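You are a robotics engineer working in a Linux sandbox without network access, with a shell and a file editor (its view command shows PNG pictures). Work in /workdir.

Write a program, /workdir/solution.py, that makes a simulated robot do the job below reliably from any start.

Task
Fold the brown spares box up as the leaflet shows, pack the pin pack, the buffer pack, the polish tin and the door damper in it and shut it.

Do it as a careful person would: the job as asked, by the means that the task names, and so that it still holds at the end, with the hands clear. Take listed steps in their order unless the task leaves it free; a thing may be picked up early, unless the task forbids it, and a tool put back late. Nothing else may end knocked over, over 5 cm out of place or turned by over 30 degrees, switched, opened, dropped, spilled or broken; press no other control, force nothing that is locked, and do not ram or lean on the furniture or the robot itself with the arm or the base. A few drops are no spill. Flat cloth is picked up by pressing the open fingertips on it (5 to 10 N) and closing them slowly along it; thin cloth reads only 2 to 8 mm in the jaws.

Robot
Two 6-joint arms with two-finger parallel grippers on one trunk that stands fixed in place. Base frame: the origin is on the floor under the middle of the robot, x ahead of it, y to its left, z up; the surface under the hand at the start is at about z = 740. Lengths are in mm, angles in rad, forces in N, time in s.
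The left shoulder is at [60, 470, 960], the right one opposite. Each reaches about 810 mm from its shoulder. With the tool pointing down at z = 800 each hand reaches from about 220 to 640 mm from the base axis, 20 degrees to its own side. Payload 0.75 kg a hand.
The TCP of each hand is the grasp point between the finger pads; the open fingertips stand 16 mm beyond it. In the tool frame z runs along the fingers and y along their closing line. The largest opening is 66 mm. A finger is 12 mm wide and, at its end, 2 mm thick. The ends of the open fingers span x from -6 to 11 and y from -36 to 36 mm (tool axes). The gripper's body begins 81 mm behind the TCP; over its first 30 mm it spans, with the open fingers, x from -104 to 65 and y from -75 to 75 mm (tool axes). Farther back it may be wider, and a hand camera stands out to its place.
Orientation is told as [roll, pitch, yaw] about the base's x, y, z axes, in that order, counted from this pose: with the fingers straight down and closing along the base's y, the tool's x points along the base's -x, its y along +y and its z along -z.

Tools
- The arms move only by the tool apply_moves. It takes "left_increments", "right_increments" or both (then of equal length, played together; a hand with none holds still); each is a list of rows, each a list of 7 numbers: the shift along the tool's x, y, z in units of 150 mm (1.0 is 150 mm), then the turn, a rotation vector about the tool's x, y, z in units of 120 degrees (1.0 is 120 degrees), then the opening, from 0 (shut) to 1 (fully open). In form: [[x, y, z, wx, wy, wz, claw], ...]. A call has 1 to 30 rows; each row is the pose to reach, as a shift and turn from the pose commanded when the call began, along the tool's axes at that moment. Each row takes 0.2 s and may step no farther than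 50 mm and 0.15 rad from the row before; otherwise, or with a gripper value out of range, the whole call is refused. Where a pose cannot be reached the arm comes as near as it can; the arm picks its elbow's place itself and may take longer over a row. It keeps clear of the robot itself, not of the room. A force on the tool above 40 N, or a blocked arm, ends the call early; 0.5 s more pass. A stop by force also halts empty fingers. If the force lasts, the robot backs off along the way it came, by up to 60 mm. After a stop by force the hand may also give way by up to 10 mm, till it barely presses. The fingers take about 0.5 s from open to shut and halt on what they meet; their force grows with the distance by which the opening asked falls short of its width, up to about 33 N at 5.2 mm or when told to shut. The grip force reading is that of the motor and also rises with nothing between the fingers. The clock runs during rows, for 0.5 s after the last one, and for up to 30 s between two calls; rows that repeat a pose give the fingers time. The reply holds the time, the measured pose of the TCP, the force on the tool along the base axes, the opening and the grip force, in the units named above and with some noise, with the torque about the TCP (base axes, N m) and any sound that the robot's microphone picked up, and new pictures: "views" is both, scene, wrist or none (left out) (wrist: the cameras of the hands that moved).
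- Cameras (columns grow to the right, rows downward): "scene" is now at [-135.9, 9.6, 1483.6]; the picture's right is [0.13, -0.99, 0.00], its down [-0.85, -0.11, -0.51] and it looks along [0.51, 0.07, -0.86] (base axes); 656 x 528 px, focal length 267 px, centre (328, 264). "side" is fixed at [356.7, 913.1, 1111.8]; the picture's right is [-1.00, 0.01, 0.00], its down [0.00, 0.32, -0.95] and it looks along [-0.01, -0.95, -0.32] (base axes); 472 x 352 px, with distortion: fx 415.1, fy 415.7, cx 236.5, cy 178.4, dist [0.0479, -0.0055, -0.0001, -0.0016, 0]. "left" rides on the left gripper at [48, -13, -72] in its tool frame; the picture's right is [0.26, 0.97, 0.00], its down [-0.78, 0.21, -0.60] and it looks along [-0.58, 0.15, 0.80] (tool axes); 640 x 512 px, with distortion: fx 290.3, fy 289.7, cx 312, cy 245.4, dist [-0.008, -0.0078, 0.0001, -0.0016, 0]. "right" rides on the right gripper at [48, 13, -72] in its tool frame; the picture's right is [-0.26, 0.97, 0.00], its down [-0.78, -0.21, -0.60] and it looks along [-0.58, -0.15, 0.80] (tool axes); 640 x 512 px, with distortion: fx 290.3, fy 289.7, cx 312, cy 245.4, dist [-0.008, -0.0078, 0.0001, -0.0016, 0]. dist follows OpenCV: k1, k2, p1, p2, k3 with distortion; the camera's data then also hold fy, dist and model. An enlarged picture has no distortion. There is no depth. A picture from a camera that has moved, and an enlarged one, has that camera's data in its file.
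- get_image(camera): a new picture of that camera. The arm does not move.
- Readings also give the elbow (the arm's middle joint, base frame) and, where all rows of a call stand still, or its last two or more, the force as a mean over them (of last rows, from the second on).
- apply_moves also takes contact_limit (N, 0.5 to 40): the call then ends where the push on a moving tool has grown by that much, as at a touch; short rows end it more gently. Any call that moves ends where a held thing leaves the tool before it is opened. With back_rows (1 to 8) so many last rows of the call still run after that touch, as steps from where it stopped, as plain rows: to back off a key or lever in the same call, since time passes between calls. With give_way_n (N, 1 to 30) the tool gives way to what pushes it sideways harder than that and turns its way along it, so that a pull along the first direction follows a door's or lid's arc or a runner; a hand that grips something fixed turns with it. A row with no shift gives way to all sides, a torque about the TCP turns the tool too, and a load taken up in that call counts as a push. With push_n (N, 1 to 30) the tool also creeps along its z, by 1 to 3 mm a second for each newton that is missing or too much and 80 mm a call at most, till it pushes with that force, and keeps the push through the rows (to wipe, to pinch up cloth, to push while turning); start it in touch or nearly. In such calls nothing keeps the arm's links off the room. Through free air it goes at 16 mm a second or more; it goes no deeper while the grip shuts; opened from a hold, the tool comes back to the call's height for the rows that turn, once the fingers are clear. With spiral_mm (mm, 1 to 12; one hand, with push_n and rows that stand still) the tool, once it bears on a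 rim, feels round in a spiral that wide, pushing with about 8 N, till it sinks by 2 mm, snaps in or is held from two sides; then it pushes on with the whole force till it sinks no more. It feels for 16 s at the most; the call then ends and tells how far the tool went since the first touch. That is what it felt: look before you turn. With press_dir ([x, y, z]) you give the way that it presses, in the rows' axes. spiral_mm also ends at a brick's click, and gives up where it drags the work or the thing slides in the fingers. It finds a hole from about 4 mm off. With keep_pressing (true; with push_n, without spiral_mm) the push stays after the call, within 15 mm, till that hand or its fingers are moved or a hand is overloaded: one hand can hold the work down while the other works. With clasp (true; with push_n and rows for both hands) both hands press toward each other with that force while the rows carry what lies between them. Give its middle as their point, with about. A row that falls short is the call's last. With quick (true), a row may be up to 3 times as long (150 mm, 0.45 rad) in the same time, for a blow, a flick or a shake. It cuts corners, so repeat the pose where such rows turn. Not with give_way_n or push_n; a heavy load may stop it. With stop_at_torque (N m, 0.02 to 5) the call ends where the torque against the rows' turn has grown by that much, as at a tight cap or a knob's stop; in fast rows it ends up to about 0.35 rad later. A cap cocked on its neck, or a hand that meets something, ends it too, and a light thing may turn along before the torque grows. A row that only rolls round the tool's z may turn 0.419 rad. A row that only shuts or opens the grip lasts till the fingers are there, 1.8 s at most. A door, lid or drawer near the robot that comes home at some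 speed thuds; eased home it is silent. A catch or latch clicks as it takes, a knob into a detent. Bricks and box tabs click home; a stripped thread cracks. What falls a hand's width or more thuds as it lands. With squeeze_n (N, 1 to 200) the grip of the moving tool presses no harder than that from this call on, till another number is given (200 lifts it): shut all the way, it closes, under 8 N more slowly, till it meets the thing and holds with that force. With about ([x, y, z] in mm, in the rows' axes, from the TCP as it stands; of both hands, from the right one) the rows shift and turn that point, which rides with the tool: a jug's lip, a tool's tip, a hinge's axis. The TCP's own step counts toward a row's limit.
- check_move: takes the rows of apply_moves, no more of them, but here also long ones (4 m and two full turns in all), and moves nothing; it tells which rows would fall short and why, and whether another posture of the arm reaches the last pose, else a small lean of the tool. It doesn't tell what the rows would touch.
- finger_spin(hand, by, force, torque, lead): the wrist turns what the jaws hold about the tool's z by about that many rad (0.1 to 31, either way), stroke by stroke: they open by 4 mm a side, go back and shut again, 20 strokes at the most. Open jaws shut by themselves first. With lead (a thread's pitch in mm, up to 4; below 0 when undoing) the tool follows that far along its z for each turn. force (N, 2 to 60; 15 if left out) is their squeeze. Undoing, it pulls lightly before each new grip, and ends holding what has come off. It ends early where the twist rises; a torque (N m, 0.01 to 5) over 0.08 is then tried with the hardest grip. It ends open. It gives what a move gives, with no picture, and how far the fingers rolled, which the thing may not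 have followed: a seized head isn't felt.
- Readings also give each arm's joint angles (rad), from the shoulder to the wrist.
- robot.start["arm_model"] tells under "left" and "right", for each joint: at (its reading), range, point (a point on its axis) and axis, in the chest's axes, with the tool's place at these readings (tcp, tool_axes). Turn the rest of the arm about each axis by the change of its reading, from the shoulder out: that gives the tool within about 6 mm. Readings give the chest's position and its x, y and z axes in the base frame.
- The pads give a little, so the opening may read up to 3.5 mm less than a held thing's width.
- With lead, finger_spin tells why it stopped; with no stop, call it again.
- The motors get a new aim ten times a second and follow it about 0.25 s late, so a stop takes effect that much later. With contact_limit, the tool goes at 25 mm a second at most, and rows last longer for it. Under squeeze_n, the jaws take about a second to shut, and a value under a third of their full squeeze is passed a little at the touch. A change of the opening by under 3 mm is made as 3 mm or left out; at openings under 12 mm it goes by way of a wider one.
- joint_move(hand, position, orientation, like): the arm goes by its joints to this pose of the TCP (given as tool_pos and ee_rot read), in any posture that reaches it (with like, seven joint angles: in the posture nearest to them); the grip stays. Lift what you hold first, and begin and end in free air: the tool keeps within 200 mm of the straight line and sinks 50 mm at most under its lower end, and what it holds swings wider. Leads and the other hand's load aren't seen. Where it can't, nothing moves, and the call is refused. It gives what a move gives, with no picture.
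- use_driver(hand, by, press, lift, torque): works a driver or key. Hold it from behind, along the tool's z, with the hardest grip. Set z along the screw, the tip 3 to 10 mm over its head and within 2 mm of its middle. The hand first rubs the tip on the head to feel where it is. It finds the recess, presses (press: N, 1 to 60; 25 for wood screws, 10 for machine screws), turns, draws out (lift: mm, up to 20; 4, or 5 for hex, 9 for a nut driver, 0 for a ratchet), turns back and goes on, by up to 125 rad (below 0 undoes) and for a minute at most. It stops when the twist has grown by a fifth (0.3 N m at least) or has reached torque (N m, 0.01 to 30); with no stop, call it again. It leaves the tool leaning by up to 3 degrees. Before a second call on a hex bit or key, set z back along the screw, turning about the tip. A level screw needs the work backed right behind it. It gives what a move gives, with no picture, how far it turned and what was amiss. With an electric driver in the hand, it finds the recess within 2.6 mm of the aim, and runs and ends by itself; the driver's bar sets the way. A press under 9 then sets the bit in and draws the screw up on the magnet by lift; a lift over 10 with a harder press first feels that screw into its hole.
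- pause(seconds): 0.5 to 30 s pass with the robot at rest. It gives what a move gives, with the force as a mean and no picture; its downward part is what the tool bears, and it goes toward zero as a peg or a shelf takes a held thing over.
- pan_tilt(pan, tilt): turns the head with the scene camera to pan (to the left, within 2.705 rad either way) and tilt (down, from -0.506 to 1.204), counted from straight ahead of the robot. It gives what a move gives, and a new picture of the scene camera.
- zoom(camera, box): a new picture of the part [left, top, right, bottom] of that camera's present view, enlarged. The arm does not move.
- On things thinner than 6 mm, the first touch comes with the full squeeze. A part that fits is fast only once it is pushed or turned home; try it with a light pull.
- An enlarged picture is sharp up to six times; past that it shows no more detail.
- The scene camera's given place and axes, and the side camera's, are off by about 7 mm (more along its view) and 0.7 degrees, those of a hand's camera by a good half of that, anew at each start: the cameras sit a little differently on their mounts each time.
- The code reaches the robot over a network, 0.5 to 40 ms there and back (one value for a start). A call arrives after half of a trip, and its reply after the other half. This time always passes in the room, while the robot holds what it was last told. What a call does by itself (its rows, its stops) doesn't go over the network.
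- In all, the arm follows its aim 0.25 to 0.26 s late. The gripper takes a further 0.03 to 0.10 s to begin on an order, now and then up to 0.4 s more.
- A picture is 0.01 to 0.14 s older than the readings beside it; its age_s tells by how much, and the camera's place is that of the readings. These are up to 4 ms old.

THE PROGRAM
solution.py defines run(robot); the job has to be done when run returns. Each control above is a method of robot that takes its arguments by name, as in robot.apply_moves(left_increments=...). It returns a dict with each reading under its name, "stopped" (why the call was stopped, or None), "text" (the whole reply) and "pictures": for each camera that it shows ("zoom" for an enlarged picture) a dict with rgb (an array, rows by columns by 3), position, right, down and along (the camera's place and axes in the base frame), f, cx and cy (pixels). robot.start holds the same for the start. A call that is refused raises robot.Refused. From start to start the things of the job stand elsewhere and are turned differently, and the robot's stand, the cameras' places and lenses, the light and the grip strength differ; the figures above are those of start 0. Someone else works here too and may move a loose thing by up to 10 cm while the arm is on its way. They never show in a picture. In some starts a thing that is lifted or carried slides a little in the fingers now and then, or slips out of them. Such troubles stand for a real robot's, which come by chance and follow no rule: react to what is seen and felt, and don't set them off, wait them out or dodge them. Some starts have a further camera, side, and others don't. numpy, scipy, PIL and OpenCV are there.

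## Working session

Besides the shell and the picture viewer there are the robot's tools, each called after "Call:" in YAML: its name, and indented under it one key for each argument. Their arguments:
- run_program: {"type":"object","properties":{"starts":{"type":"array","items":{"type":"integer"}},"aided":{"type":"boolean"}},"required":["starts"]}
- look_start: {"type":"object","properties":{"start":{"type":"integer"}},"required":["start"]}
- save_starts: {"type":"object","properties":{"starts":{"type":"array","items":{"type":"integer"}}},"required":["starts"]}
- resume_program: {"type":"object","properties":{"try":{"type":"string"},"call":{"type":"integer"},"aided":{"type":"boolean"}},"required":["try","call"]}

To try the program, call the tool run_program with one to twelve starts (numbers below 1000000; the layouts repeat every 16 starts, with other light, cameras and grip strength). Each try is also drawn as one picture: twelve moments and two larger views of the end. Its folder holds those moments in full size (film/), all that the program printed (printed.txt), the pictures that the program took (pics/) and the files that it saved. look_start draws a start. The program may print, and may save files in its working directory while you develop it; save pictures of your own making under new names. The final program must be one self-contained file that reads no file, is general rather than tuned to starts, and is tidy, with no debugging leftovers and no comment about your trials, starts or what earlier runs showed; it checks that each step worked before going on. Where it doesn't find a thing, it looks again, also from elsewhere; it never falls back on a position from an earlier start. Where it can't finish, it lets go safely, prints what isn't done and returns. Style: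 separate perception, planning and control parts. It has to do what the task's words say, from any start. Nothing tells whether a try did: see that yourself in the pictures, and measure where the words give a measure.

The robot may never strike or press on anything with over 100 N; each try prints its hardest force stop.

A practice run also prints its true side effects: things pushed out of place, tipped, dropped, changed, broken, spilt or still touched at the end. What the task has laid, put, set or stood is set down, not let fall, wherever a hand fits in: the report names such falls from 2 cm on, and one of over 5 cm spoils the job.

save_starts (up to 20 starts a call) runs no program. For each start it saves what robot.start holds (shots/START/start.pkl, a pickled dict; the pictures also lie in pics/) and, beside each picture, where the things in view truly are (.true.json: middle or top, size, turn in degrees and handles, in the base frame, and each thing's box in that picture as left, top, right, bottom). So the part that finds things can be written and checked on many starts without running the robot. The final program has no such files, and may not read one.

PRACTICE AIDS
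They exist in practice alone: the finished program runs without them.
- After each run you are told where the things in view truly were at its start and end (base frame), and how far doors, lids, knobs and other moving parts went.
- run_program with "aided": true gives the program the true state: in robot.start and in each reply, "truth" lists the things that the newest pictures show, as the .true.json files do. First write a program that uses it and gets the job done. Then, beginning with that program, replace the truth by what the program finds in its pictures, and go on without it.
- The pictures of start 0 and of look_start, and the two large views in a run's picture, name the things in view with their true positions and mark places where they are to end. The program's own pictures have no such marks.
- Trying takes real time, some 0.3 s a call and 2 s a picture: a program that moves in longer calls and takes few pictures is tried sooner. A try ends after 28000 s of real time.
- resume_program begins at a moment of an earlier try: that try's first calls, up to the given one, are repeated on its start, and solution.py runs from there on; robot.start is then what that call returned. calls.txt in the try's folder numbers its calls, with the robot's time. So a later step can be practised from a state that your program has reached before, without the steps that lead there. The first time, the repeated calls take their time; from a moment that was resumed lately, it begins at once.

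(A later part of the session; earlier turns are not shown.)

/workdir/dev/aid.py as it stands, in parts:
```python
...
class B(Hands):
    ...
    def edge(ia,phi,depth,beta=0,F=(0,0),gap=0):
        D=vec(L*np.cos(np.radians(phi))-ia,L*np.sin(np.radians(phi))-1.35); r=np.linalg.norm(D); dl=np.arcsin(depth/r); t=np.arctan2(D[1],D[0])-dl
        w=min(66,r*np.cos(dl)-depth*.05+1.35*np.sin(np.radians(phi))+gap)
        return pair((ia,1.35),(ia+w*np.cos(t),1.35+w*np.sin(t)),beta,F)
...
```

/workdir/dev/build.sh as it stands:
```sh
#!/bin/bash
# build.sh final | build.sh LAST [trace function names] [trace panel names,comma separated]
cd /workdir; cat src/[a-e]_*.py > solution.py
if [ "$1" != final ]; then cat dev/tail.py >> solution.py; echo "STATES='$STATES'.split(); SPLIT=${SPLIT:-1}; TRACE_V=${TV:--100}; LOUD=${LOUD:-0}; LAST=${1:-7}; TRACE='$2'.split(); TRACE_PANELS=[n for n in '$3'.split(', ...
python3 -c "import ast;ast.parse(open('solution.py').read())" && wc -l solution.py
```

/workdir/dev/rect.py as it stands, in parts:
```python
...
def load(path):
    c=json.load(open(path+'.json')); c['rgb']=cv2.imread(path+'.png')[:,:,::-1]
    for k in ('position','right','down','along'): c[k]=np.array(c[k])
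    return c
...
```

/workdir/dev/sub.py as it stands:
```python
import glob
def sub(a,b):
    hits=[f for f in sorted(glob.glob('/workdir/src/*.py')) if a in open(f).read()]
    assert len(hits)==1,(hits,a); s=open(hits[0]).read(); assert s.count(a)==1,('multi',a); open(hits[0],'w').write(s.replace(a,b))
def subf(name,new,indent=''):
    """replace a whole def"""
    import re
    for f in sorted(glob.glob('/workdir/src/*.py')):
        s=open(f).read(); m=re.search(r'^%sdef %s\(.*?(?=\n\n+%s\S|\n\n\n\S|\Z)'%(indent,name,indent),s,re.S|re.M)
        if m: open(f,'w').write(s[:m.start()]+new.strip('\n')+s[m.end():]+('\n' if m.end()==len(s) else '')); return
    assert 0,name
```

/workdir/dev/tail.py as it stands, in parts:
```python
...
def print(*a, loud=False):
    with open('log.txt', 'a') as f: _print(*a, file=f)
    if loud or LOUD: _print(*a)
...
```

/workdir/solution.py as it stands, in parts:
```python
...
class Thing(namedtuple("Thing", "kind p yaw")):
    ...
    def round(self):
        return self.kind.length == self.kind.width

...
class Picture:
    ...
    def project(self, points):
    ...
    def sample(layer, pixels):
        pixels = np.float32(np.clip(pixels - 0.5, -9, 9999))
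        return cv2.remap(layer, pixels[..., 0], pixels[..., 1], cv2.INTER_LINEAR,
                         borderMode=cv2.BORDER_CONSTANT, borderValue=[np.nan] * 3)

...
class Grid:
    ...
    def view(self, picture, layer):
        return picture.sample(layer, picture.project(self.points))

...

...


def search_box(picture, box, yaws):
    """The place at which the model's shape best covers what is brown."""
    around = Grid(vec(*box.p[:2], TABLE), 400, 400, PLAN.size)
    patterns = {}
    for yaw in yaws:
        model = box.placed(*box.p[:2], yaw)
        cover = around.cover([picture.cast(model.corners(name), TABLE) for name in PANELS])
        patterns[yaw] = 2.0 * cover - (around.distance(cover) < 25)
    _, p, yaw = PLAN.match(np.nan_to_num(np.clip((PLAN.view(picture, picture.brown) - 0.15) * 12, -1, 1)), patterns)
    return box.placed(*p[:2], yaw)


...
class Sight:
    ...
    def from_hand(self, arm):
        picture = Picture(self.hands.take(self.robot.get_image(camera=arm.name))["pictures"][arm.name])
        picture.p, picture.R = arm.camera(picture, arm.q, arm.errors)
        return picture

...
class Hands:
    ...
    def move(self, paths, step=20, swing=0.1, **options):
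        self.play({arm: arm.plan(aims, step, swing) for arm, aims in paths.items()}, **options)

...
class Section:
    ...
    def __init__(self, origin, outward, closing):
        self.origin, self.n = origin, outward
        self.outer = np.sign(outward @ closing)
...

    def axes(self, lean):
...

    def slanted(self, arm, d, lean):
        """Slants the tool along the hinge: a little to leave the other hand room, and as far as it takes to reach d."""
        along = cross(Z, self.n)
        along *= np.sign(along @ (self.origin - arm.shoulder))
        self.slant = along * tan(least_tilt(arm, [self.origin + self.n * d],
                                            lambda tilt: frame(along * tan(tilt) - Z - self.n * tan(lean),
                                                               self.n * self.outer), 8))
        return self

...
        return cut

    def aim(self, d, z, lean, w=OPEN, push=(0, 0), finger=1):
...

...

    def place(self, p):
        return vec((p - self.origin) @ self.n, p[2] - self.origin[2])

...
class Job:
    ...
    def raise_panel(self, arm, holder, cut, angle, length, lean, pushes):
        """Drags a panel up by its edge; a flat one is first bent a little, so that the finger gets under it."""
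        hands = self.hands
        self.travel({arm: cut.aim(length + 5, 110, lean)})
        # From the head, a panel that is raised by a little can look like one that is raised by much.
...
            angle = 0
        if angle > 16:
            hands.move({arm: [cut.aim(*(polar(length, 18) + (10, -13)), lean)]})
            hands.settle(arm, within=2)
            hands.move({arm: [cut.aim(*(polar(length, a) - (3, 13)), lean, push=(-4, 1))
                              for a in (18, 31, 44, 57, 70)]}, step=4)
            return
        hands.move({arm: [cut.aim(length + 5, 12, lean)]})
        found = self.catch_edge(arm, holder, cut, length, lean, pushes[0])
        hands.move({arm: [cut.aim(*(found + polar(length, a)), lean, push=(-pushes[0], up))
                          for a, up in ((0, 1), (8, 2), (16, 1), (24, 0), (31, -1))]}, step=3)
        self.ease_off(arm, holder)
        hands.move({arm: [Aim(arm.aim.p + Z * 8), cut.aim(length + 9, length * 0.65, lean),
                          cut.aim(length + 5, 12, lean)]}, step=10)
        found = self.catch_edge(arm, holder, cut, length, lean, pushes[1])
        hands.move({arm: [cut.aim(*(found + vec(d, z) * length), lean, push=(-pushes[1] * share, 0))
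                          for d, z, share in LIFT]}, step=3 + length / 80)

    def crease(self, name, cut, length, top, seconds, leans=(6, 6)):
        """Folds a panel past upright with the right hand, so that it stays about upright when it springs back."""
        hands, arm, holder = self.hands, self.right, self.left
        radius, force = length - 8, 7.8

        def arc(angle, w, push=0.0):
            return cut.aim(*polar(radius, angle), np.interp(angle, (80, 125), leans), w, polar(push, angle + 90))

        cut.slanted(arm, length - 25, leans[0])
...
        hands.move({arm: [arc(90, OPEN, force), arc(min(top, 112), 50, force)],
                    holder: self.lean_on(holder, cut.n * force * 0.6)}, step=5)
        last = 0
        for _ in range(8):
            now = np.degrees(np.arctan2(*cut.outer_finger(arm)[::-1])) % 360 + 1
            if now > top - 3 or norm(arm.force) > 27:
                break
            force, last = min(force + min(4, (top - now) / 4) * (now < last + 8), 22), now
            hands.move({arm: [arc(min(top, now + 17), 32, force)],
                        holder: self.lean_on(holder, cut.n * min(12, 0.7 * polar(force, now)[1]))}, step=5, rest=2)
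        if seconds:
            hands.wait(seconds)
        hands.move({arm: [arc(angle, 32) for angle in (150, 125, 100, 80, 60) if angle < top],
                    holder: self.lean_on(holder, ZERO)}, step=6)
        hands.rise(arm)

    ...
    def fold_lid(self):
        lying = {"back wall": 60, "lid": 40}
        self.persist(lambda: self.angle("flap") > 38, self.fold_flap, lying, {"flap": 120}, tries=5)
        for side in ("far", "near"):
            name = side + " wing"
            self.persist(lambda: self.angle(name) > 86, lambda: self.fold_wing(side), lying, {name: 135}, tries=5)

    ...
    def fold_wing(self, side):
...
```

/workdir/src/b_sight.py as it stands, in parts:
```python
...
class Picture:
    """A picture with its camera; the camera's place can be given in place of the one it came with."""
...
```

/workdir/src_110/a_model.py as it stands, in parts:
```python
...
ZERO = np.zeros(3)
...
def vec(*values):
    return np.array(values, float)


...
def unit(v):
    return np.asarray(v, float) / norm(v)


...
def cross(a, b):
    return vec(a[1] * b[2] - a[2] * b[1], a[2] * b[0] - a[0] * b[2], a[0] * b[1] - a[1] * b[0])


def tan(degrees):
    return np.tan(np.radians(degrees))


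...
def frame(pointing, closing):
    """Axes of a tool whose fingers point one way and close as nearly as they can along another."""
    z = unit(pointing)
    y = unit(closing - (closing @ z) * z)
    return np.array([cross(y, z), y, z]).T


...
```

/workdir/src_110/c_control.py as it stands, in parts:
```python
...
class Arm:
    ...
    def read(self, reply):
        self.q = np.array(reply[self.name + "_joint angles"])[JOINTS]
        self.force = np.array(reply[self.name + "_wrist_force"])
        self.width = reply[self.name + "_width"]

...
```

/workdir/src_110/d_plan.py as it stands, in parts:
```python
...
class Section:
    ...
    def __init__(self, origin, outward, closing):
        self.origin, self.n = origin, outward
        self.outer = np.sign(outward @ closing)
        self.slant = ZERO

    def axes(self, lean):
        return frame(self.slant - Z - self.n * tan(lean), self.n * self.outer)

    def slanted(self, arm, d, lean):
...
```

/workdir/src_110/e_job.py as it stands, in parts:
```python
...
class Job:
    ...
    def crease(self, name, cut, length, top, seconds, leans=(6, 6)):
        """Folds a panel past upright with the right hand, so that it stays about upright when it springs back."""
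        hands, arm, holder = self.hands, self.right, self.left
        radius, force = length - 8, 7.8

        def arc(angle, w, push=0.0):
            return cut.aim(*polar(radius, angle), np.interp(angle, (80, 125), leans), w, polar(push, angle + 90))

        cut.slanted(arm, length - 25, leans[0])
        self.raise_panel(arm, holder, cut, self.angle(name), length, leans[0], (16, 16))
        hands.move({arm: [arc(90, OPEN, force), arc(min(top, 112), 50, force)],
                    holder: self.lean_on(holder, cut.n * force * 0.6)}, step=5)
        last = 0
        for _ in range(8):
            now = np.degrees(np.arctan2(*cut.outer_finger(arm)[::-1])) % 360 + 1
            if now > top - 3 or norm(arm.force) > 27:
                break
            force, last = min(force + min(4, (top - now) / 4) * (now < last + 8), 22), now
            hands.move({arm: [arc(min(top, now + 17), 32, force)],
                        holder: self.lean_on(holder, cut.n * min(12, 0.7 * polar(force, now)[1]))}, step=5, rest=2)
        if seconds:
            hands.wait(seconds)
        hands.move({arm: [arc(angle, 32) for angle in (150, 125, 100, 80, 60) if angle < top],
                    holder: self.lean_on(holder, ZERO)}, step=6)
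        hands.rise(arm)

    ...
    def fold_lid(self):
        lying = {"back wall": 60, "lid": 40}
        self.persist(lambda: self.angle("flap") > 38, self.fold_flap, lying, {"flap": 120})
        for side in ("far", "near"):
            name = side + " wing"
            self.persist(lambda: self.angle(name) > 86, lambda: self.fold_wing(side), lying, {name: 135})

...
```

```bash
cd /workdir && PYTHONPATH=dev python3 - <<'EOF'
from sub import *
sub('''        self.slant = ZERO

    def axes(self, lean):
        return frame(self.slant - Z - self.n * tan(lean), self.n * self.outer)
''','''        self.slant = self.twist = ZERO

    def axes(self, lean):
        return frame(self.slant - Z - self.n * tan(lean), (self.n + self.twist) * self.outer)
''')
sub('''                                                               self.n * self.outer), 8))
        return self
''','''                                                               self.n * self.outer), 8))
        return self

    def cornerwise(self):
        """With the slanted tool turned so that a fingertip's lowest corner leads; a higher one slips off an edge."""
        cut = copy(self)
        cut.twist = -unit(self.slant) * tan(11)
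        return cut
''')
sub('''        self.raise_panel(arm, holder, cut, self.angle(name), length, leans[0], (16, 16))
''','''        self.raise_panel(arm, holder, cut.cornerwise(), self.angle(name), length, leans[0], (16, 16))
''')
sub('''        if angle > 16:
            # From the head, a panel that is raised by a little can look like one that is raised by much.
            hands.move(''','''        # From the head, a panel that is raised by a little can look like one that is raised by much.
        if angle > 60 and shows_card(self.sight.from_hand(arm), cut.line(0.75 * length)):
            angle = 0
        if angle > 16:
            hands.move(''')
sub('''    def place(self, p):
        return vec((p - self.origin)''','''    def line(self, d):
        """Points on the table, along the hinge and so far from it."""
        return self.origin + self.n * d + np.outer(range(-20, 21, 5), cross(Z, self.n))

    def place(self, p):
        return vec((p - self.origin)''')
sub('''def search_box(picture, box, yaws):''','''def shows_card(picture, points):
    """Whether there is card at most of these points, as far as they are in view."""
    brown = picture.sample(picture.brown, picture.project(points)[:, None])
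    return np.sum(brown > 0.15) > np.sum(brown < 0.15)


def search_box(picture, box, yaws):''')
sub('''lambda: self.fold_wing(side), lying, {name: 135})''','''lambda: self.fold_wing(side), lying, {name: 135}, tries=5)''')
sub('''self.fold_flap, lying, {"flap": 120})''','''self.fold_flap, lying, {"flap": 120}, tries=5)''')
EOF
dev/build.sh final; awk 'length>120' solution.py; grep -n "^def search_box" -B8 solution.py | head -12; sed -n 1,30p src/a_model.py
```

```text
2136 solution.py
449-
450-
451-def shows_card(picture, points):
452-    """Whether there is card at most of these points, as far as they are in view."""
453-    brown = picture.sample(picture.brown, picture.project(points)[:, None])
454-    return np.sum(brown > 0.15) > np.sum(brown < 0.15)
455-
456-
457:def search_box(picture, box, yaws):
"""Folds a mailer box as its leaflet shows, packs four things in it and shuts it.

Parts: geometry and the model of the box, perception, control, planning, and the steps of the job.
Lengths are in mm and forces in N; hinge angles, yaws and leans are in degrees.
"""
from collections import namedtuple
from contextlib import suppress
from copy import copy
from functools import cached_property
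from itertools import product

import cv2
import numpy as np
from scipy import ndimage
from scipy.optimize import differential_evolution, least_squares
from scipy.spatial.transform import Rotation

# ---------------------------------------------------------------- geometry

X, Y, Z = np.eye(3)
ZERO = np.zeros(3)
TABLE = 740.0


class Trouble(Exception):
    """A step cannot go on as planned."""


class Slip(Trouble):
    """A thing has slipped out of the fingers."""
```

```bash
cd /workdir
cat > dev/hook_card.py <<'EOF'
def _sc(picture, points, f=shows_card):
    r = f(picture, points); print('   shows_card', r, np.round(picture.sample(picture.brown, picture.project(points)[:, None])[:, 0] * 100), loud=True); return r
globals()['shows_card'] = _sc
EOF
STATES="250_1196.5" HOOK="$(sed 's/"far wing": 0}); job.look(.*$/"far wing": 0}); job.look({"back wall": 60, "lid": 40}, {"flap": 120}); job.box = job.box.folded({"far wing": 81})/' dev/hook_re.py; cat dev/hook_card.py)" LOUD=1 dev/build.sh 7; tail -c 900 solution.py
```

```text
2274 solution.py
e', after=lambda s, r, name, t: print('   #%d nudged to' % SPY.n, r, 'tip', s.left.pose()[0], 'F', s.left.force, loud=True))
STATES='250_1196.5'.split(); SPLIT=1; TRACE_V=-100; LOUD=1; LAST=7; TRACE=''.split(); TRACE_PANELS=[n for n in ''.split(',') if n]
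HOOK = r'''job.hands.adrift = True
for a in job.hands.both: a.sent = a.q; a.claw = min(OPEN, a.width); a.rebase()
if START == 245:
    job.box = job.box.placed(372, -81, 179); job.look()
if START == 250:
    job.box = job.box.placed(384, 126, 180).folded({"back wall": 0, "lid": 0, "flap": 55, "far wing": 0}); job.look({"back wall": 60, "lid": 40}, {"flap": 120}); job.box = job.box.folded({"far wing": 81})
def _sc(picture, points, f=shows_card):
    r = f(picture, points); print('   shows_card', r, np.round(picture.sample(picture.brown, picture.project(points)[:, None])[:, 0] * 100), loud=True); return r
globals()['shows_card'] = _sc'''
```

Call:
resume_program:
  try: "111_start250"
  call: 759
  aided: true

```text
start 250: the program ran to its end; ended at 1569 s after 174 calls; force stops 1, the hardest at 40 N; side effects: none; picture: runs/119_start250/film.png
truly, at the start (base frame, mm): brown spares box middle [448.0, -102.0, 741.0], turned 157.0 degrees; pin pack middle [287.0, 77.0, 750.0], turned 81.0 degrees; brown spares box inside top [447.0, -103.0, 743.0], turned 157.0 degrees; buffer pack middle [431.0, 196.0, 749.0], turned 69.0 degrees; polish tin middle [577.0, 321.0, 749.0], turned 71.0 degrees; door damper middle [509.0, 244.0, 748.0], turned -96.0 degrees; brown spares box right side middle [335.0, -55.0, 741.0], turned to 0.0 degrees (shut 90.0, open 0.0); brown spares box right back ear middle [294.0, -154.0, 741.0], turned to 0.0 degrees (shut 90.0, open 0.0); brown spares box back wall middle [407.0, -201.0, 741.0], turned to -0.0 degrees (shut 90.0, open 0.0); brown spares box right front ear middle [377.0, 44.0, 741.0], turned to -0.0 degrees (shut 90.0, open 0.0); brown spares box right lid wing middle [263.0, -255.0, 741.0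], turned to 0.0 degrees (shut 90.0, open 0.0); brown spares box front wall middle [489.0, -3.0, 741.0], turned to -0.0 degrees (shut 90.0, open 0.0); brown spares box lid middle [368.0, -295.0, 741.0], turned to 0.0 degrees (shut 90.0, open 0.0); brown spares box wall top middle [500.0, 24.0, 741.0], turned to -0.0 degrees (shut 90.0, open 0.0); brown spares box left side middle [561.0, -149.0, 741.0], turned to 0.0 degrees (shut 90.0, open 0.0); brown spares box left back ear middle [520.0, -247.0, 741.0], turned to 0.0 degrees (shut 90.0, open 0.0)
truly, at the end (base frame, mm): brown spares box middle [383.0, 51.0, 741.0], turned -180.0 degrees; pin pack middle [424.0, 73.0, 753.0], turned 91.0 degrees; brown spares box inside top [383.0, 49.0, 743.0], turned -180.0 degrees; buffer pack middle [345.0, 75.0, 752.0], turned 90.0 degrees; polish tin middle [421.0, 12.0, 752.0], turned -4.0 degrees; door damper middle [343.0, 14.0, 751.0], turned -179.0 degrees; brown spares box wall top middle [382.0, 129.0, 793.0], turned to 82.4 degrees (shut 90.0, open 0.0); brown spares box front wall middle [382.0, 133.0, 767.0], turned to 89.5 degrees (shut 90.0, open 0.0); brown spares box right front ear middle [315.0, 129.0, 767.0], turned to 89.6 degrees (shut 90.0, open 0.0); brown spares box inner wall middle [382.0, 126.0, 768.0], turned to 96.8 degrees (shut 90.0, open 0.0); brown spares box lid flap middle [382.0, 121.0, 766.0], turned to 85.4 degrees (shut 90.0, open 0.0); brown spares box left front ear middle [450.0, 130.0, 767.0], turned to 89.6 degrees (shut 90.0, open 0.0)
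truly, parts that move: brown spares box right side turns from 90 (shut) to 0 (open) degrees: 0 at the start, 0 to 155.5 on the way, 90 at the end; brown spares box right back ear turns from 90 (shut) to 0 (open) degrees: 0 at the start, -60.8 to 157 on the way, 89.8 at the end; brown spares box back wall turns from 90 (shut) to 0 (open) degrees: -0 at the start, -1.8 to 90.5 on the way, 87.7 at the end; brown spares box right front ear turns from 90 (shut) to 0 (open) degrees: -0 at the start, -60.8 to 148.8 on the way, 89.6 at the end; brown spares box right lid wing turns from 90 (shut) to 0 (open) degrees: 0 at the start, 0 to 172 on the way, 101.7 at the end; brown spares box front wall turns from 90 (shut) to 0 (open) degrees: -0 at the start, -0 to 90.6 on the way, 89.5 at the end; brown spares box lid turns from 90 (shut) to 0 (open) degrees: 0 at the start, 0 to 94.4 on the way, 94.4 at the end; brown spares box wall top turns from 90 (shut) to 0 (open) degrees: -0 at the start, -0.1 to 98.3 on the way, 82.4 at the end
   #757 see (385,124,180) err(1,-1,0) fl 53 nbe 92 fbe 93
STEP 6 fold the flap and the wings in call 757 t 1270
   mark 758 far
   shows_card True [21. 21. 21. 21. 21. 21. 21. 21. 21.]
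      crease far wing 120@7 158@7
   #792 see (387,125,178) err(2,-2,0) fl 53 nbe 92 fbe 93 fwg 94
   mark 793 near
   #793 tow (387,125,178)->(396,125)
      crease near wing 116@7 141@7 165@7
   #850 see (394,121,179) err(1,-2,0) li 5 fl 53 nbe 92 nwg 101 fbe 93 fwg 94
   truth FW 90 top 83 IW 96 fl 53 ns 90 nfe 90 ffe 90 | pol(-35,37,11) pin(-39,-23,13) buf(40,-25,12) doo(42,34,10)
STEP 7 shut the lid call 855 t 1442
   mark 856
   #858 see (394,121,179) err(1,-2,0) li 5 fl 53 nbe 90 nwg 101 fbe 92 fwg 94
   #858 tow (394,121,179)->(385,45)
   #922 see (385,49,181) err(2,-1,1) BW 87 li 96 fl 56/85 nbe 90 nwg 101 fbe 90 fwg 94
END call 923 t 1569 FW 90 top 82 IW 97 fl 85 nfe 90 ffe 90 | pol(-35,37,11) pin(-39,-23,13) buf(39,-25,12) doo(42,34,10)
```

```bash
cd /workdir; for s in runs/111_start2*; do echo -n "$s: "; grep joint_move $s/calls.txt | awk '{printf "%s(%ds) ", $1,$2}'; echo; done; python3 - <<'EOF'
import json,glob,numpy as np
from PIL import Image
exec(''.join(open(f).read() for f in sorted(glob.glob('src/[a-e]_*.py'))))
for d in sorted(glob.glob('runs/111_start*')+glob.glob('runs/108_start*')):
    fs=sorted(glob.glob(d+'/pics/0[4-6]*_right.png'))[2:5]
    lo,hi=[],[]
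    for f in fs:
        j=json.load(open(f[:-3]+'json')); j['rgb']=np.array(Image.open(f).convert('RGB')); b=Picture(j).brown; b=b[np.isfinite(b)]
        c=np.array([0,.22])
        for _ in range(8):
            m=b>c.mean(); c=np.array([np.median(b[~m]),np.median(b[m])])
        lo.append(c[0]);hi.append(c[1])
    print(d[-3:], '%.2f/%.2f'%(np.median(lo),np.median(hi)),end='  ')
EOF
```

```text
runs/111_start240: 2(4s) 3(4s) 
runs/111_start241: 2(3s) 3(4s) 
runs/111_start242: 2(4s) 3(4s) 
runs/111_start243: 2(3s) 3(4s) 
runs/111_start244: 2(4s) 3(5s) 
runs/111_start245: 2(3s) 3(4s) 
runs/111_start246: 2(3s) 3(4s) 
runs/111_start247: 2(3s) 3(4s) 
runs/111_start248: 2(3s) 3(4s) 
runs/111_start249: 2(3s) 3(4s) 
runs/111_start250: 2(3s) 3(4s) 489(846s) 490(847s) 599(1028s) 600(1029s) 
runs/111_start251: 2(4s) 3(5s) 
224 0.03/0.23  225 -0.01/0.19  226 0.07/0.27  227 0.04/0.25  228 0.04/0.25  229 0.02/0.21  230 0.01/0.20  232 -0.02/0.18  233 0.00/0.20  236 0.00/0.20  237 0.02/0.22  238 0.08/0.28  240 0.03/0.23  241 0.06/0.26  242 0.00/0.21  243 0.04/0.24  244 0.00/0.20  245 0.04/0.24  246 0.01/0.21  247 -0.03/0.17  248 0.04/0.23  249 0.01/0.21  250 0.00/0.21  251 0.01/0.21  
```

```bash
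cd /workdir && grep -n "shows_card" src/*.py && grep -n "def shows_card" -A32 src/b_sight.py
```

```text
src/b_sight.py:182:def shows_card(picture, points):
src/e_job.py:384:        if angle > 60 and shows_card(self.sight.from_hand(arm), cut.line(0.75 * length)):
182:def shows_card(picture, points):
183-    """Whether there is card at most of these points, as far as they are in view."""
184-    brown = picture.sample(picture.brown, picture.project(points)[:, None])
185-    return np.sum(brown > 0.15) > np.sum(brown < 0.15)
186-
187-
188-def search_box(picture, box, yaws):
189-    """The place at which the model's shape best covers what is brown."""
190-    around = Grid(vec(*box.p[:2], TABLE), 400, 400, PLAN.size)
191-    patterns = {}
192-    for yaw in yaws:
193-        model = box.placed(*box.p[:2], yaw)
194-        cover = around.cover([picture.cast(model.corners(name), TABLE) for name in PANELS])
195-        patterns[yaw] = 2.0 * cover - (around.distance(cover) < 25)
196-    _, p, yaw = PLAN.match(np.nan_to_num(np.clip((PLAN.view(picture, picture.brown) - 0.15) * 12, -1, 1)), patterns)
197-    return box.placed(*p[:2], yaw)
198-
199-
200-def camera_place(picture, box, guess, reaches):
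201-    """Where the camera must be for the flat blank, which it sees near the guess, to lie as given; or None."""
202-    seen, fitting, share = align(picture, guess, IN_SPACE, reaches)
203-    if fitting < 70 or share < 0.7:
204-        return None
205-    back = box.R @ seen.R.T
206-    return box.p + back @ (picture.p - seen.p), back @ picture.R
207-
208-
209-def calibrate(views, blank):
210-    """The errors of both arms and the blank's true pose, from views of it by the hands' cameras."""
211-    def unpack(x):
212-        return {"left": x[3:15], "right": x[15:]}, blank.placed(*(vec(*blank.p[:2], blank.yaw) + x[:3]))
213-
214-    def misfit(x):
```

```bash
cd /workdir && grep -n "def raise_panel" -A90 src/e_job.py; grep -n "def cornerwise" -B3 -A25 src/d_plan.py; cat dev/hook_re.py
```

```text
379:    def raise_panel(self, arm, holder, cut, angle, length, lean, pushes):
380-        """Drags a panel up by its edge; a flat one is first bent a little, so that the finger gets under it."""
381-        hands = self.hands
382-        self.travel({arm: cut.aim(length + 5, 110, lean)})
383-        # From the head, a panel that is raised by a little can look like one that is raised by much.
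384-        if angle > 60 and shows_card(self.sight.from_hand(arm), cut.line(0.75 * length)):
385-            angle = 0
386-        if angle > 16:
387-            hands.move({arm: [cut.aim(*(polar(length, 18) + (10, -13)), lean)]})
388-            hands.settle(arm, within=2)
389-            hands.move({arm: [cut.aim(*(polar(length, a) - (3, 13)), lean, push=(-4, 1))
390-                              for a in (18, 31, 44, 57, 70)]}, step=4)
391-            return
392-        hands.move({arm: [cut.aim(length + 5, 12, lean)]})
393-        found = self.catch_edge(arm, holder, cut, length, lean, pushes[0])
394-        hands.move({arm: [cut.aim(*(found + polar(length, a)), lean, push=(-pushes[0], up))
395-                          for a, up in ((0, 1), (8, 2), (16, 1), (24, 0), (31, -1))]}, step=3)
396-        self.ease_off(arm, holder)
397-        hands.move({arm: [Aim(arm.aim.p + Z * 8), cut.aim(length + 9, length * 0.65, lean),
398-                          cut.aim(length + 5, 12, lean)]}, step=10)
399-        found = self.catch_edge(arm, holder, cut, length, lean, pushes[1])
400-        hands.move({arm: [cut.aim(*(found + vec(d, z) * length), lean, push=(-pushes[1] * share, 0))
401-                          for d, z, share in LIFT]}, step=3 + length / 80)
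402-
403-    def crease(self, name, cut, length, top, seconds, leans=(6, 6)):
404-        """Folds a panel past upright with the right hand, so that it stays about upright when it springs back."""
405-        hands, arm, holder = self.hands, self.right, self.left
406-        radius, force = length - 8, 7.8
407-
408-        def arc(angle, w, push=0.0):
409-            return cut.aim(*polar(radius, angle), np.interp(angle, (80, 125), leans), w, polar(push, angle + 90))
410-
411-        cut.slanted(arm, length - 25, leans[0])
412-        self.raise_panel(arm, holder, cut.cornerwise(), self.angle(name), length, leans[0], (16, 16))
413-        hands.move({arm: [arc(90, OPEN, force), arc(min(top, 112), 50, force)],
414-                    holder: self.lean_on(holder, cut.n * force * 0.6)}, step=5)
415-        last = 0
416-        for _ in range(8):
417-            now = np.degrees(np.arctan2(*cut.outer_finger(arm)[::-1])) % 360 + 1
418-            if now > top - 3 or norm(arm.force) > 27:
419-                break
420-            force, last = min(force + min(4, (top - now) / 4) * (now < last + 8), 22), now
421-            hands.move({arm: [arc(min(top, now + 17), 32, force)],
422-                        holder: self.lean_on(holder, cut.n * min(12, 0.7 * polar(force, now)[1]))}, step=5, rest=2)
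423-        if seconds:
424-            hands.wait(seconds)
425-        hands.move({arm: [arc(angle, 32) for angle in (150, 125, 100, 80, 60) if angle < top],
426-                    holder: self.lean_on(holder, ZERO)}, step=6)
427-        hands.rise(arm)
428-
429-    def fold_sides(self):
430-        """The sides must stand upright by themselves, or their ears stand too high for the front wall."""
431-        for side in ("far", "near"):
432-            self.persist(lambda: self.angle(side + " side") > 85.5, lambda: self.fold_side(side),
433-                         {side + " side": 120}, {side + " front ear": 20}, {side + " back ear": 20}, tries=5)
434-
435-    def fold_side(self, side):
436-        box, s = self.bring(side + " side"), SIGN[side]
437-        point = box.at(-38 * s, -18, CARD / 2)
438-        toward = -Y if side == "near" else level(point - self.left.shoulder)
439-        self.press(self.left, point, stance(self.left, [point, point + Z * 70], toward, 38), 18)
440-        top = (149 if side == "near" else 145) + 6 * (self.angle(side + " side") > 70)
441-        self.crease(side + " side", Section(box.at(96.5 * s, 0), box.U * s, X), 51, top, 6)
442-
443-    def fold_ears(self):
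444-        for side, (end, least) in product(("near", "far"), (("back", 82), ("front", 58))):
445-            name = f"{side} {end} ear"
446-            self.persist(lambda: self.angle(name) > least, lambda: self.fold_ear(side, end), {name: 125})
447-
448-    def ear_aims(self, arm, side):
449-        """Aims at this hand's end of a side wall: d of the inner finger from the wall, e along the wall."""
450-        box = self.box
451-        corner = box.at(96.5 * SIGN[side], -78.2 * arm.side)
452-        inward, along = -box.U * SIGN[side], box.V * arm.side
453-
454-        def axes(tilt):
455-            return frame(along * tan(tilt) - Z, -inward * np.sign(inward @ X) * arm.side)
456-
457-        tilt = least_tilt(arm, [corner + inward * 15 + along * e + Z * z for e, z in ((40, 30), (30, 100))], axes, 22)
458-        return tilt, lambda d, e, w, z=30: Aim(corner + inward * (d - w / 2) + along * e + Z * z, axes(tilt), w)
459-
460-    def fold_ear(self, side, end):
461-        """One hand grips the side wall; the other sweeps the ear round and pinches it towards the wall."""
462-        hands = self.hands
463-        self.bring(side + " ears")
464-        arm, holder = hands.both if end == "front" else hands.both[::-1]
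465-        (_, at), (tilt, grip) = self.ear_aims(arm, side), self.ear_aims(holder, side)
466-        e = 22 + 24 * tan(tilt + 20) if end == "front" else 30
467-        angle = self.angle(f"{side} {end} ear")
468-        outside = polar(59, min(angle, 0))[1] - 20
469-        self.travel({arm: at(outside, -34, 4, 100), holder: grip(17, e, 44, 100)})
303-                                                               self.n * self.outer), 8))
304-        return self
305-
306:    def cornerwise(self):
307-        """With the slanted tool turned so that a fingertip's lowest corner leads; a higher one slips off an edge."""
308-        cut = copy(self)
309-        cut.twist = -unit(self.slant) * tan(11)
310-        return cut
311-
312-    def aim(self, d, z, lean, w=OPEN, push=(0, 0), finger=1):
313-        """Puts the outer finger (1), the inner one (-1) or the point between them (0) at d and z."""
314-        R = self.axes(lean)
315-        p = self.origin + self.n * d + Z * z - R[:, 1] * self.outer * finger * w / 2
316-        return Aim(p, R, w, self.n * push[0] + Z * push[1])
317-
318-    def line(self, d):
319-        """Points on the table, along the hinge and so far from it."""
320-        return self.origin + self.n * d + np.outer(range(-20, 21, 5), cross(Z, self.n))
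321-
322-    def place(self, p):
323-        return vec((p - self.origin) @ self.n, p[2] - self.origin[2])
324-
325-    def outer_finger(self, arm):
326-        p, R = arm.pose()
327-        return self.place(p + R[:, 1] * self.outer * arm.width / 2)
job.hands.adrift = True
for a in job.hands.both: a.sent = a.q; a.claw = min(OPEN, a.width); a.rebase()
if START == 245:
    job.box = job.box.placed(372, -81, 179); job.look()
if START == 250:
    job.box = job.box.placed(384, 126, 180).folded({"back wall": 0, "lid": 0, "flap": 55, "far wing": 0}); job.look({"back wall": 60, "lid": 40}, {"flap": 120})
```

```bash
cd /workdir && PYTHONPATH=dev python3 - <<'E'
from sub import *
sub("    return np.sum(brown > 0.15) > np.sum(brown < 0.15)\n", "    return np.sum(brown > 0.125) > np.sum(brown < 0.125)\n")
E
sed -n 180,187p src/b_sight.py; cat dev/dry.py | head -60; cat dev/build.sh
```

```text
def shows_card(picture, points):
    """Whether there is card at most of these points, as far as they are in view."""
    brown = picture.sample(picture.brown, picture.project(points)[:, None])
    return np.sum(brown > 0.125) > np.sum(brown < 0.125)


"""Kinematic dry run of the whole job on the 16 layouts, without the simulator."""
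import sys,pickle,json,glob,time
src=''.join(open(f).read() for f in sorted(glob.glob('/workdir/src/[a-e]_*.py'))); exec(compile(src,'solution.py','exec'))
import traceback
class Rb:
    Refused=KeyError
def layout(s):
    T={}
    for f in glob.glob(f'/workdir/shots/{s}/pics/*.true.json'):
        d=json.load(open(f)); d=d if isinstance(d,list) else d.get('things',d)
        for t in d: T[t['name']]=t
    return T
def room_of(s):
    import os
    f=f'/workdir/runs/045_start{s}/'
    if os.path.exists(f):
        d=pickle.load(open(f+'data.pkl','rb')); l,r,place,p,yaw=pickle.load(open(f+'cal.pkl','rb')); return Room(Picture(d['table'],place),FLAT.placed(*p[:2],yaw))
    r=room_of(3); r.standing[:]=False; r.to_standing[:]=999; return r
from scipy.optimize import nnls
def hull(a,q,w):
    p,R=a.chain.pose(q); pts=np.vstack([HAND,[(0,w/2+2,0),(0,-w/2-2,0),(30,30,-216),(30,-30,-216),(-30,30,-216),(-30,-30,-216)]]); return p+pts@R.T
_i=np.arange(6000)+.5; _z=1-2*_i/6000; DIRS=np.array([np.sqrt(1-_z*_z)*np.cos(_i*2.39996),np.sqrt(1-_z*_z)*np.sin(_i*2.39996),_z]); DIRS=DIRS[:,DIRS[1]>-0.3]
def apart(A,B): return np.max((A@DIRS).min(0)-(B@DIRS).max(0))
NEG=float(__import__('os').environ.get('NEG',0)); CL=float(__import__('os').environ.get('CL',25))
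def dry(s,only=None):
    near={}
    rb=Rb(); rb.start=pickle.load(open(f'/workdir/shots/{s}/start.pkl','rb')); job=Job(rb); T=layout(s); b=T['brown spares box']; H=job.hands; log=[]; calls=[0]
    job.box=FLAT.placed(*b['centre'][:2],b['yaw']); job.room=room_of(s); job.things={n:Thing(KINDS[n],vec(*T[n]['centre'][:2],TABLE),T[n]['yaw']) for n in KINDS}
    def play(scripts,rest=0,**o):
        calls[0]+=1; fr=sys._getframe(2); fr=fr.f_back if fr.f_code.co_name in('travel','rise') else fr; at='%s:%d'%(fr.f_code.co_name,fr.f_lineno)
        for i in range(max(map(len,scripts.values()))):
            qs=[(a,*(scripts[a][min(i,len(scripts[a])-1)] if a in scripts else (a.sent,a.claw))) for a in H.both]
            if fr.f_code.co_name=='crease' and scripts.get(H.right): qs[1]=(H.right,qs[1][1]+H.right.strain(qs[1][1],H.right.aim.F*(1.8 if fr.f_locals['length']>50 else .6)),qs[1][2])
            if abs(qs[0][0].chain.pose(qs[0][1])[0][1]-qs[1][0].chain.pose(qs[1][1])[0][1])<330:
                f2=fr
                while f2 and not f2.f_code.co_name.startswith(('fold_','roll_f','raise_b','shut_l','drag','withd')): f2=f2.f_back
                k=(f2.f_code.co_name.split('_')[-1]+f2.f_locals.get('side','')+f2.f_locals.get('end','')) if f2 else at; near[k]=min(near.get(k,(999,)),(apart(hull(*qs[0]),hull(*qs[1])),at))
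        for a,rows in scripts.items():
            for q,w in rows:
                p,R=a.chain.pose(q); hl=p+HAND@R.T
                if (q<a.chain.limits[0]+.03).any() or (q>a.chain.limits[1]-.03).any(): log.append('LIMIT %s %s j%s'%(a.name[0],at,[(int(j),int(np.sign(q[j]))) for j in np.flatnonzero((q<a.chain.limits[0]+.03)|(q>a.chain.limits[1]-.03))]))
                if ((hl[:,0]<170)&(hl[:,2]<835)).any(): log.append('PLATE %s %s'%(a.name[0],at))
                if job.room.to_standing[PLAN.index(hl-np.outer(hl[:,2]-TABLE,X/4))][hl[:,2]<1000].min(initial=9)<1: log.append('LEAFLET %s %s'%(a.name[0],at))
            a.sent,a.claw=rows[-1]; a.q=a.joints(a.aim.p,a.aim.R,a.sent); a.width=a.claw if a.claw else held[0]; a.force=-a.aim.F
    held=[5]; moved=[]
    H.play=play; H.settle=lambda *a,**k:0; H.wait=lambda s:0; H.resync=lambda:0
    def bear(arm,force,tries=0): arm.aim=arm.aim._replace(F=-force*Z); H.clicks+=1
    H.bear=bear
    job.sight.confirm=lambda b,*a:b; job.find=lambda wanted=():0; job.sight.from_hand=lambda a:0
    globals()['find_things']=lambda p,r:job.things; globals()['find_again']=lambda p,r,t,o:t
    def follow(box,*groups):
        changed={k:v for g in groups for k,v in g.items() if v!=20}
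        if moved: box=moved.pop()
        if changed.get('back wall')==92: return box
        for n in changed or ():
            if n in ('back wall','lid') and len(changed)>2: continue
            if not job.box.locked or n not in LOCKED: box=box.folded({n:{'flap':55,'front wall':38,'wall top':3,'inner wall':0,'back wall':max(30,box.angles['back wall']),'lid':max(12,box.angles['lid'])}.get(n,100 if 'wing' in n else 89)})
        if NEG and 'side' in ''.join(changed): box=box.folded({n:-NEG for n in carried_by(list(changed)[0])[1:]})
        return box
    job.sight.follow=follow
#!/bin/bash
# build.sh final | build.sh LAST [trace function names] [trace panel names,comma separated]
cd /workdir; cat src/[a-e]_*.py > solution.py
if [ "$1" != final ]; then cat dev/tail.py >> solution.py; echo "STATES='$STATES'.split(); SPLIT=${SPLIT:-1}; TRACE_V=${TV:--100}; LOUD=${LOUD:-0}; LAST=${1:-7}; TRACE='$2'.split(); TRACE_PANELS=[n for n in '$3'.split(',') if n]" >> solution.py; echo "HOOK = r'''$HOOK'''" >> solution.py; fi
python3 -c "import ast;ast.parse(open('solution.py').read())" && wc -l solution.py
```

```bash
cd /workdir && time python3 dev/dry.py -q 0 1 2 3 4 5 6 7 8 9 10 11 12 13 14 15 2>&1 | cut -c1-260 | tail -50
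```

```text
0 [346]  | withdraw=9@park:1408 sidefar=-29@crease:1733 sidenear=-21@crease:1733 flap=7@crease:1733 wingfar=-13@crease:1741 wingnear=-18@crease:1741
1 [370]  | withdraw=9@park:1408 sidefar=-29@crease:1733 sidenear=-21@crease:1733 flap=7@crease:1733 wingfar=-13@crease:1741 wingnear=-18@crease:1741
2 [350]  | withdraw=9@park:1408 sidefar=-28@crease:1733 sidenear=-21@crease:1733 flap=7@crease:1733 wingfar=-13@crease:1741 wingnear=-18@crease:1741
3 [374]  | withdraw=9@park:1408 sidefar=-29@crease:1733 sidenear=-21@crease:1733 flap=7@crease:1733 wingfar=-13@crease:1741 wingnear=-18@crease:1741
4 [350]  | withdraw=9@park:1408 sidefar=-29@crease:1733 sidenear=-21@crease:1733 flap=7@crease:1733 wingfar=-13@crease:1741 wingnear=-18@crease:1741
5 [362]  | withdraw=9@park:1408 sidefar=-29@crease:1733 sidenear=-21@crease:1733 flap=7@crease:1733 wingfar=-13@crease:1741 wingnear=-18@crease:1741
6 [362]  | withdraw=9@park:1408 sidefar=-29@crease:1733 sidenear=-21@crease:1733 flap=7@crease:1733 wingfar=-13@crease:1741 wingnear=-18@crease:1741
7 [338]  | withdraw=9@park:1408 sidefar=-29@crease:1733 sidenear=-21@crease:1733 flap=7@crease:1733 wingfar=-13@crease:1741 wingnear=-18@crease:1741
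8 [389]  | withdraw=2@park:1408 sidefar=-29@crease:1733 sidenear=-21@crease:1741 flap=7@crease:1733 wingfar=-13@crease:1741 wingnear=-20@crease:1741
9 [374]  | withdraw=9@park:1408 sidefar=-29@crease:1733 sidenear=-21@crease:1733 flap=7@crease:1733 wingfar=-13@crease:1741 wingnear=-18@crease:1741
10 [350]  | withdraw=9@park:1408 sidefar=-29@crease:1733 sidenear=-21@crease:1733 flap=7@crease:1733 wingfar=-13@crease:1741 wingnear=-18@crease:1741
11 [338]  | withdraw=9@park:1408 sidefar=-29@crease:1733 sidenear=-21@crease:1733 flap=7@crease:1733 wingfar=-13@crease:1741 wingnear=-18@crease:1741
12 [392]  | withdraw=9@park:1408 sidefar=-28@crease:1733 sidenear=-21@crease:1733 flap=7@crease:1733 wingfar=-14@crease:1741 wingnear=-18@crease:1741
13 [350]  | withdraw=9@park:1408 sidefar=-29@crease:1733 sidenear=-21@crease:1733 flap=7@crease:1733 wingfar=-13@crease:1741 wingnear=-18@crease:1741
14 [377]  | withdraw=9@park:1408 sidefar=-29@crease:1733 sidenear=-21@crease:1733 flap=7@crease:1733 wingfar=-13@crease:1741 wingnear=-18@crease:1741
15 [386]  | withdraw=9@park:1408 sidefar=-29@crease:1733 sidenear=-21@crease:1733 flap=7@crease:1733 wingfar=-13@crease:1741 wingnear=-18@crease:1741
real	5m5.471s
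user	5m5.271s
sys	0m0.211s
```

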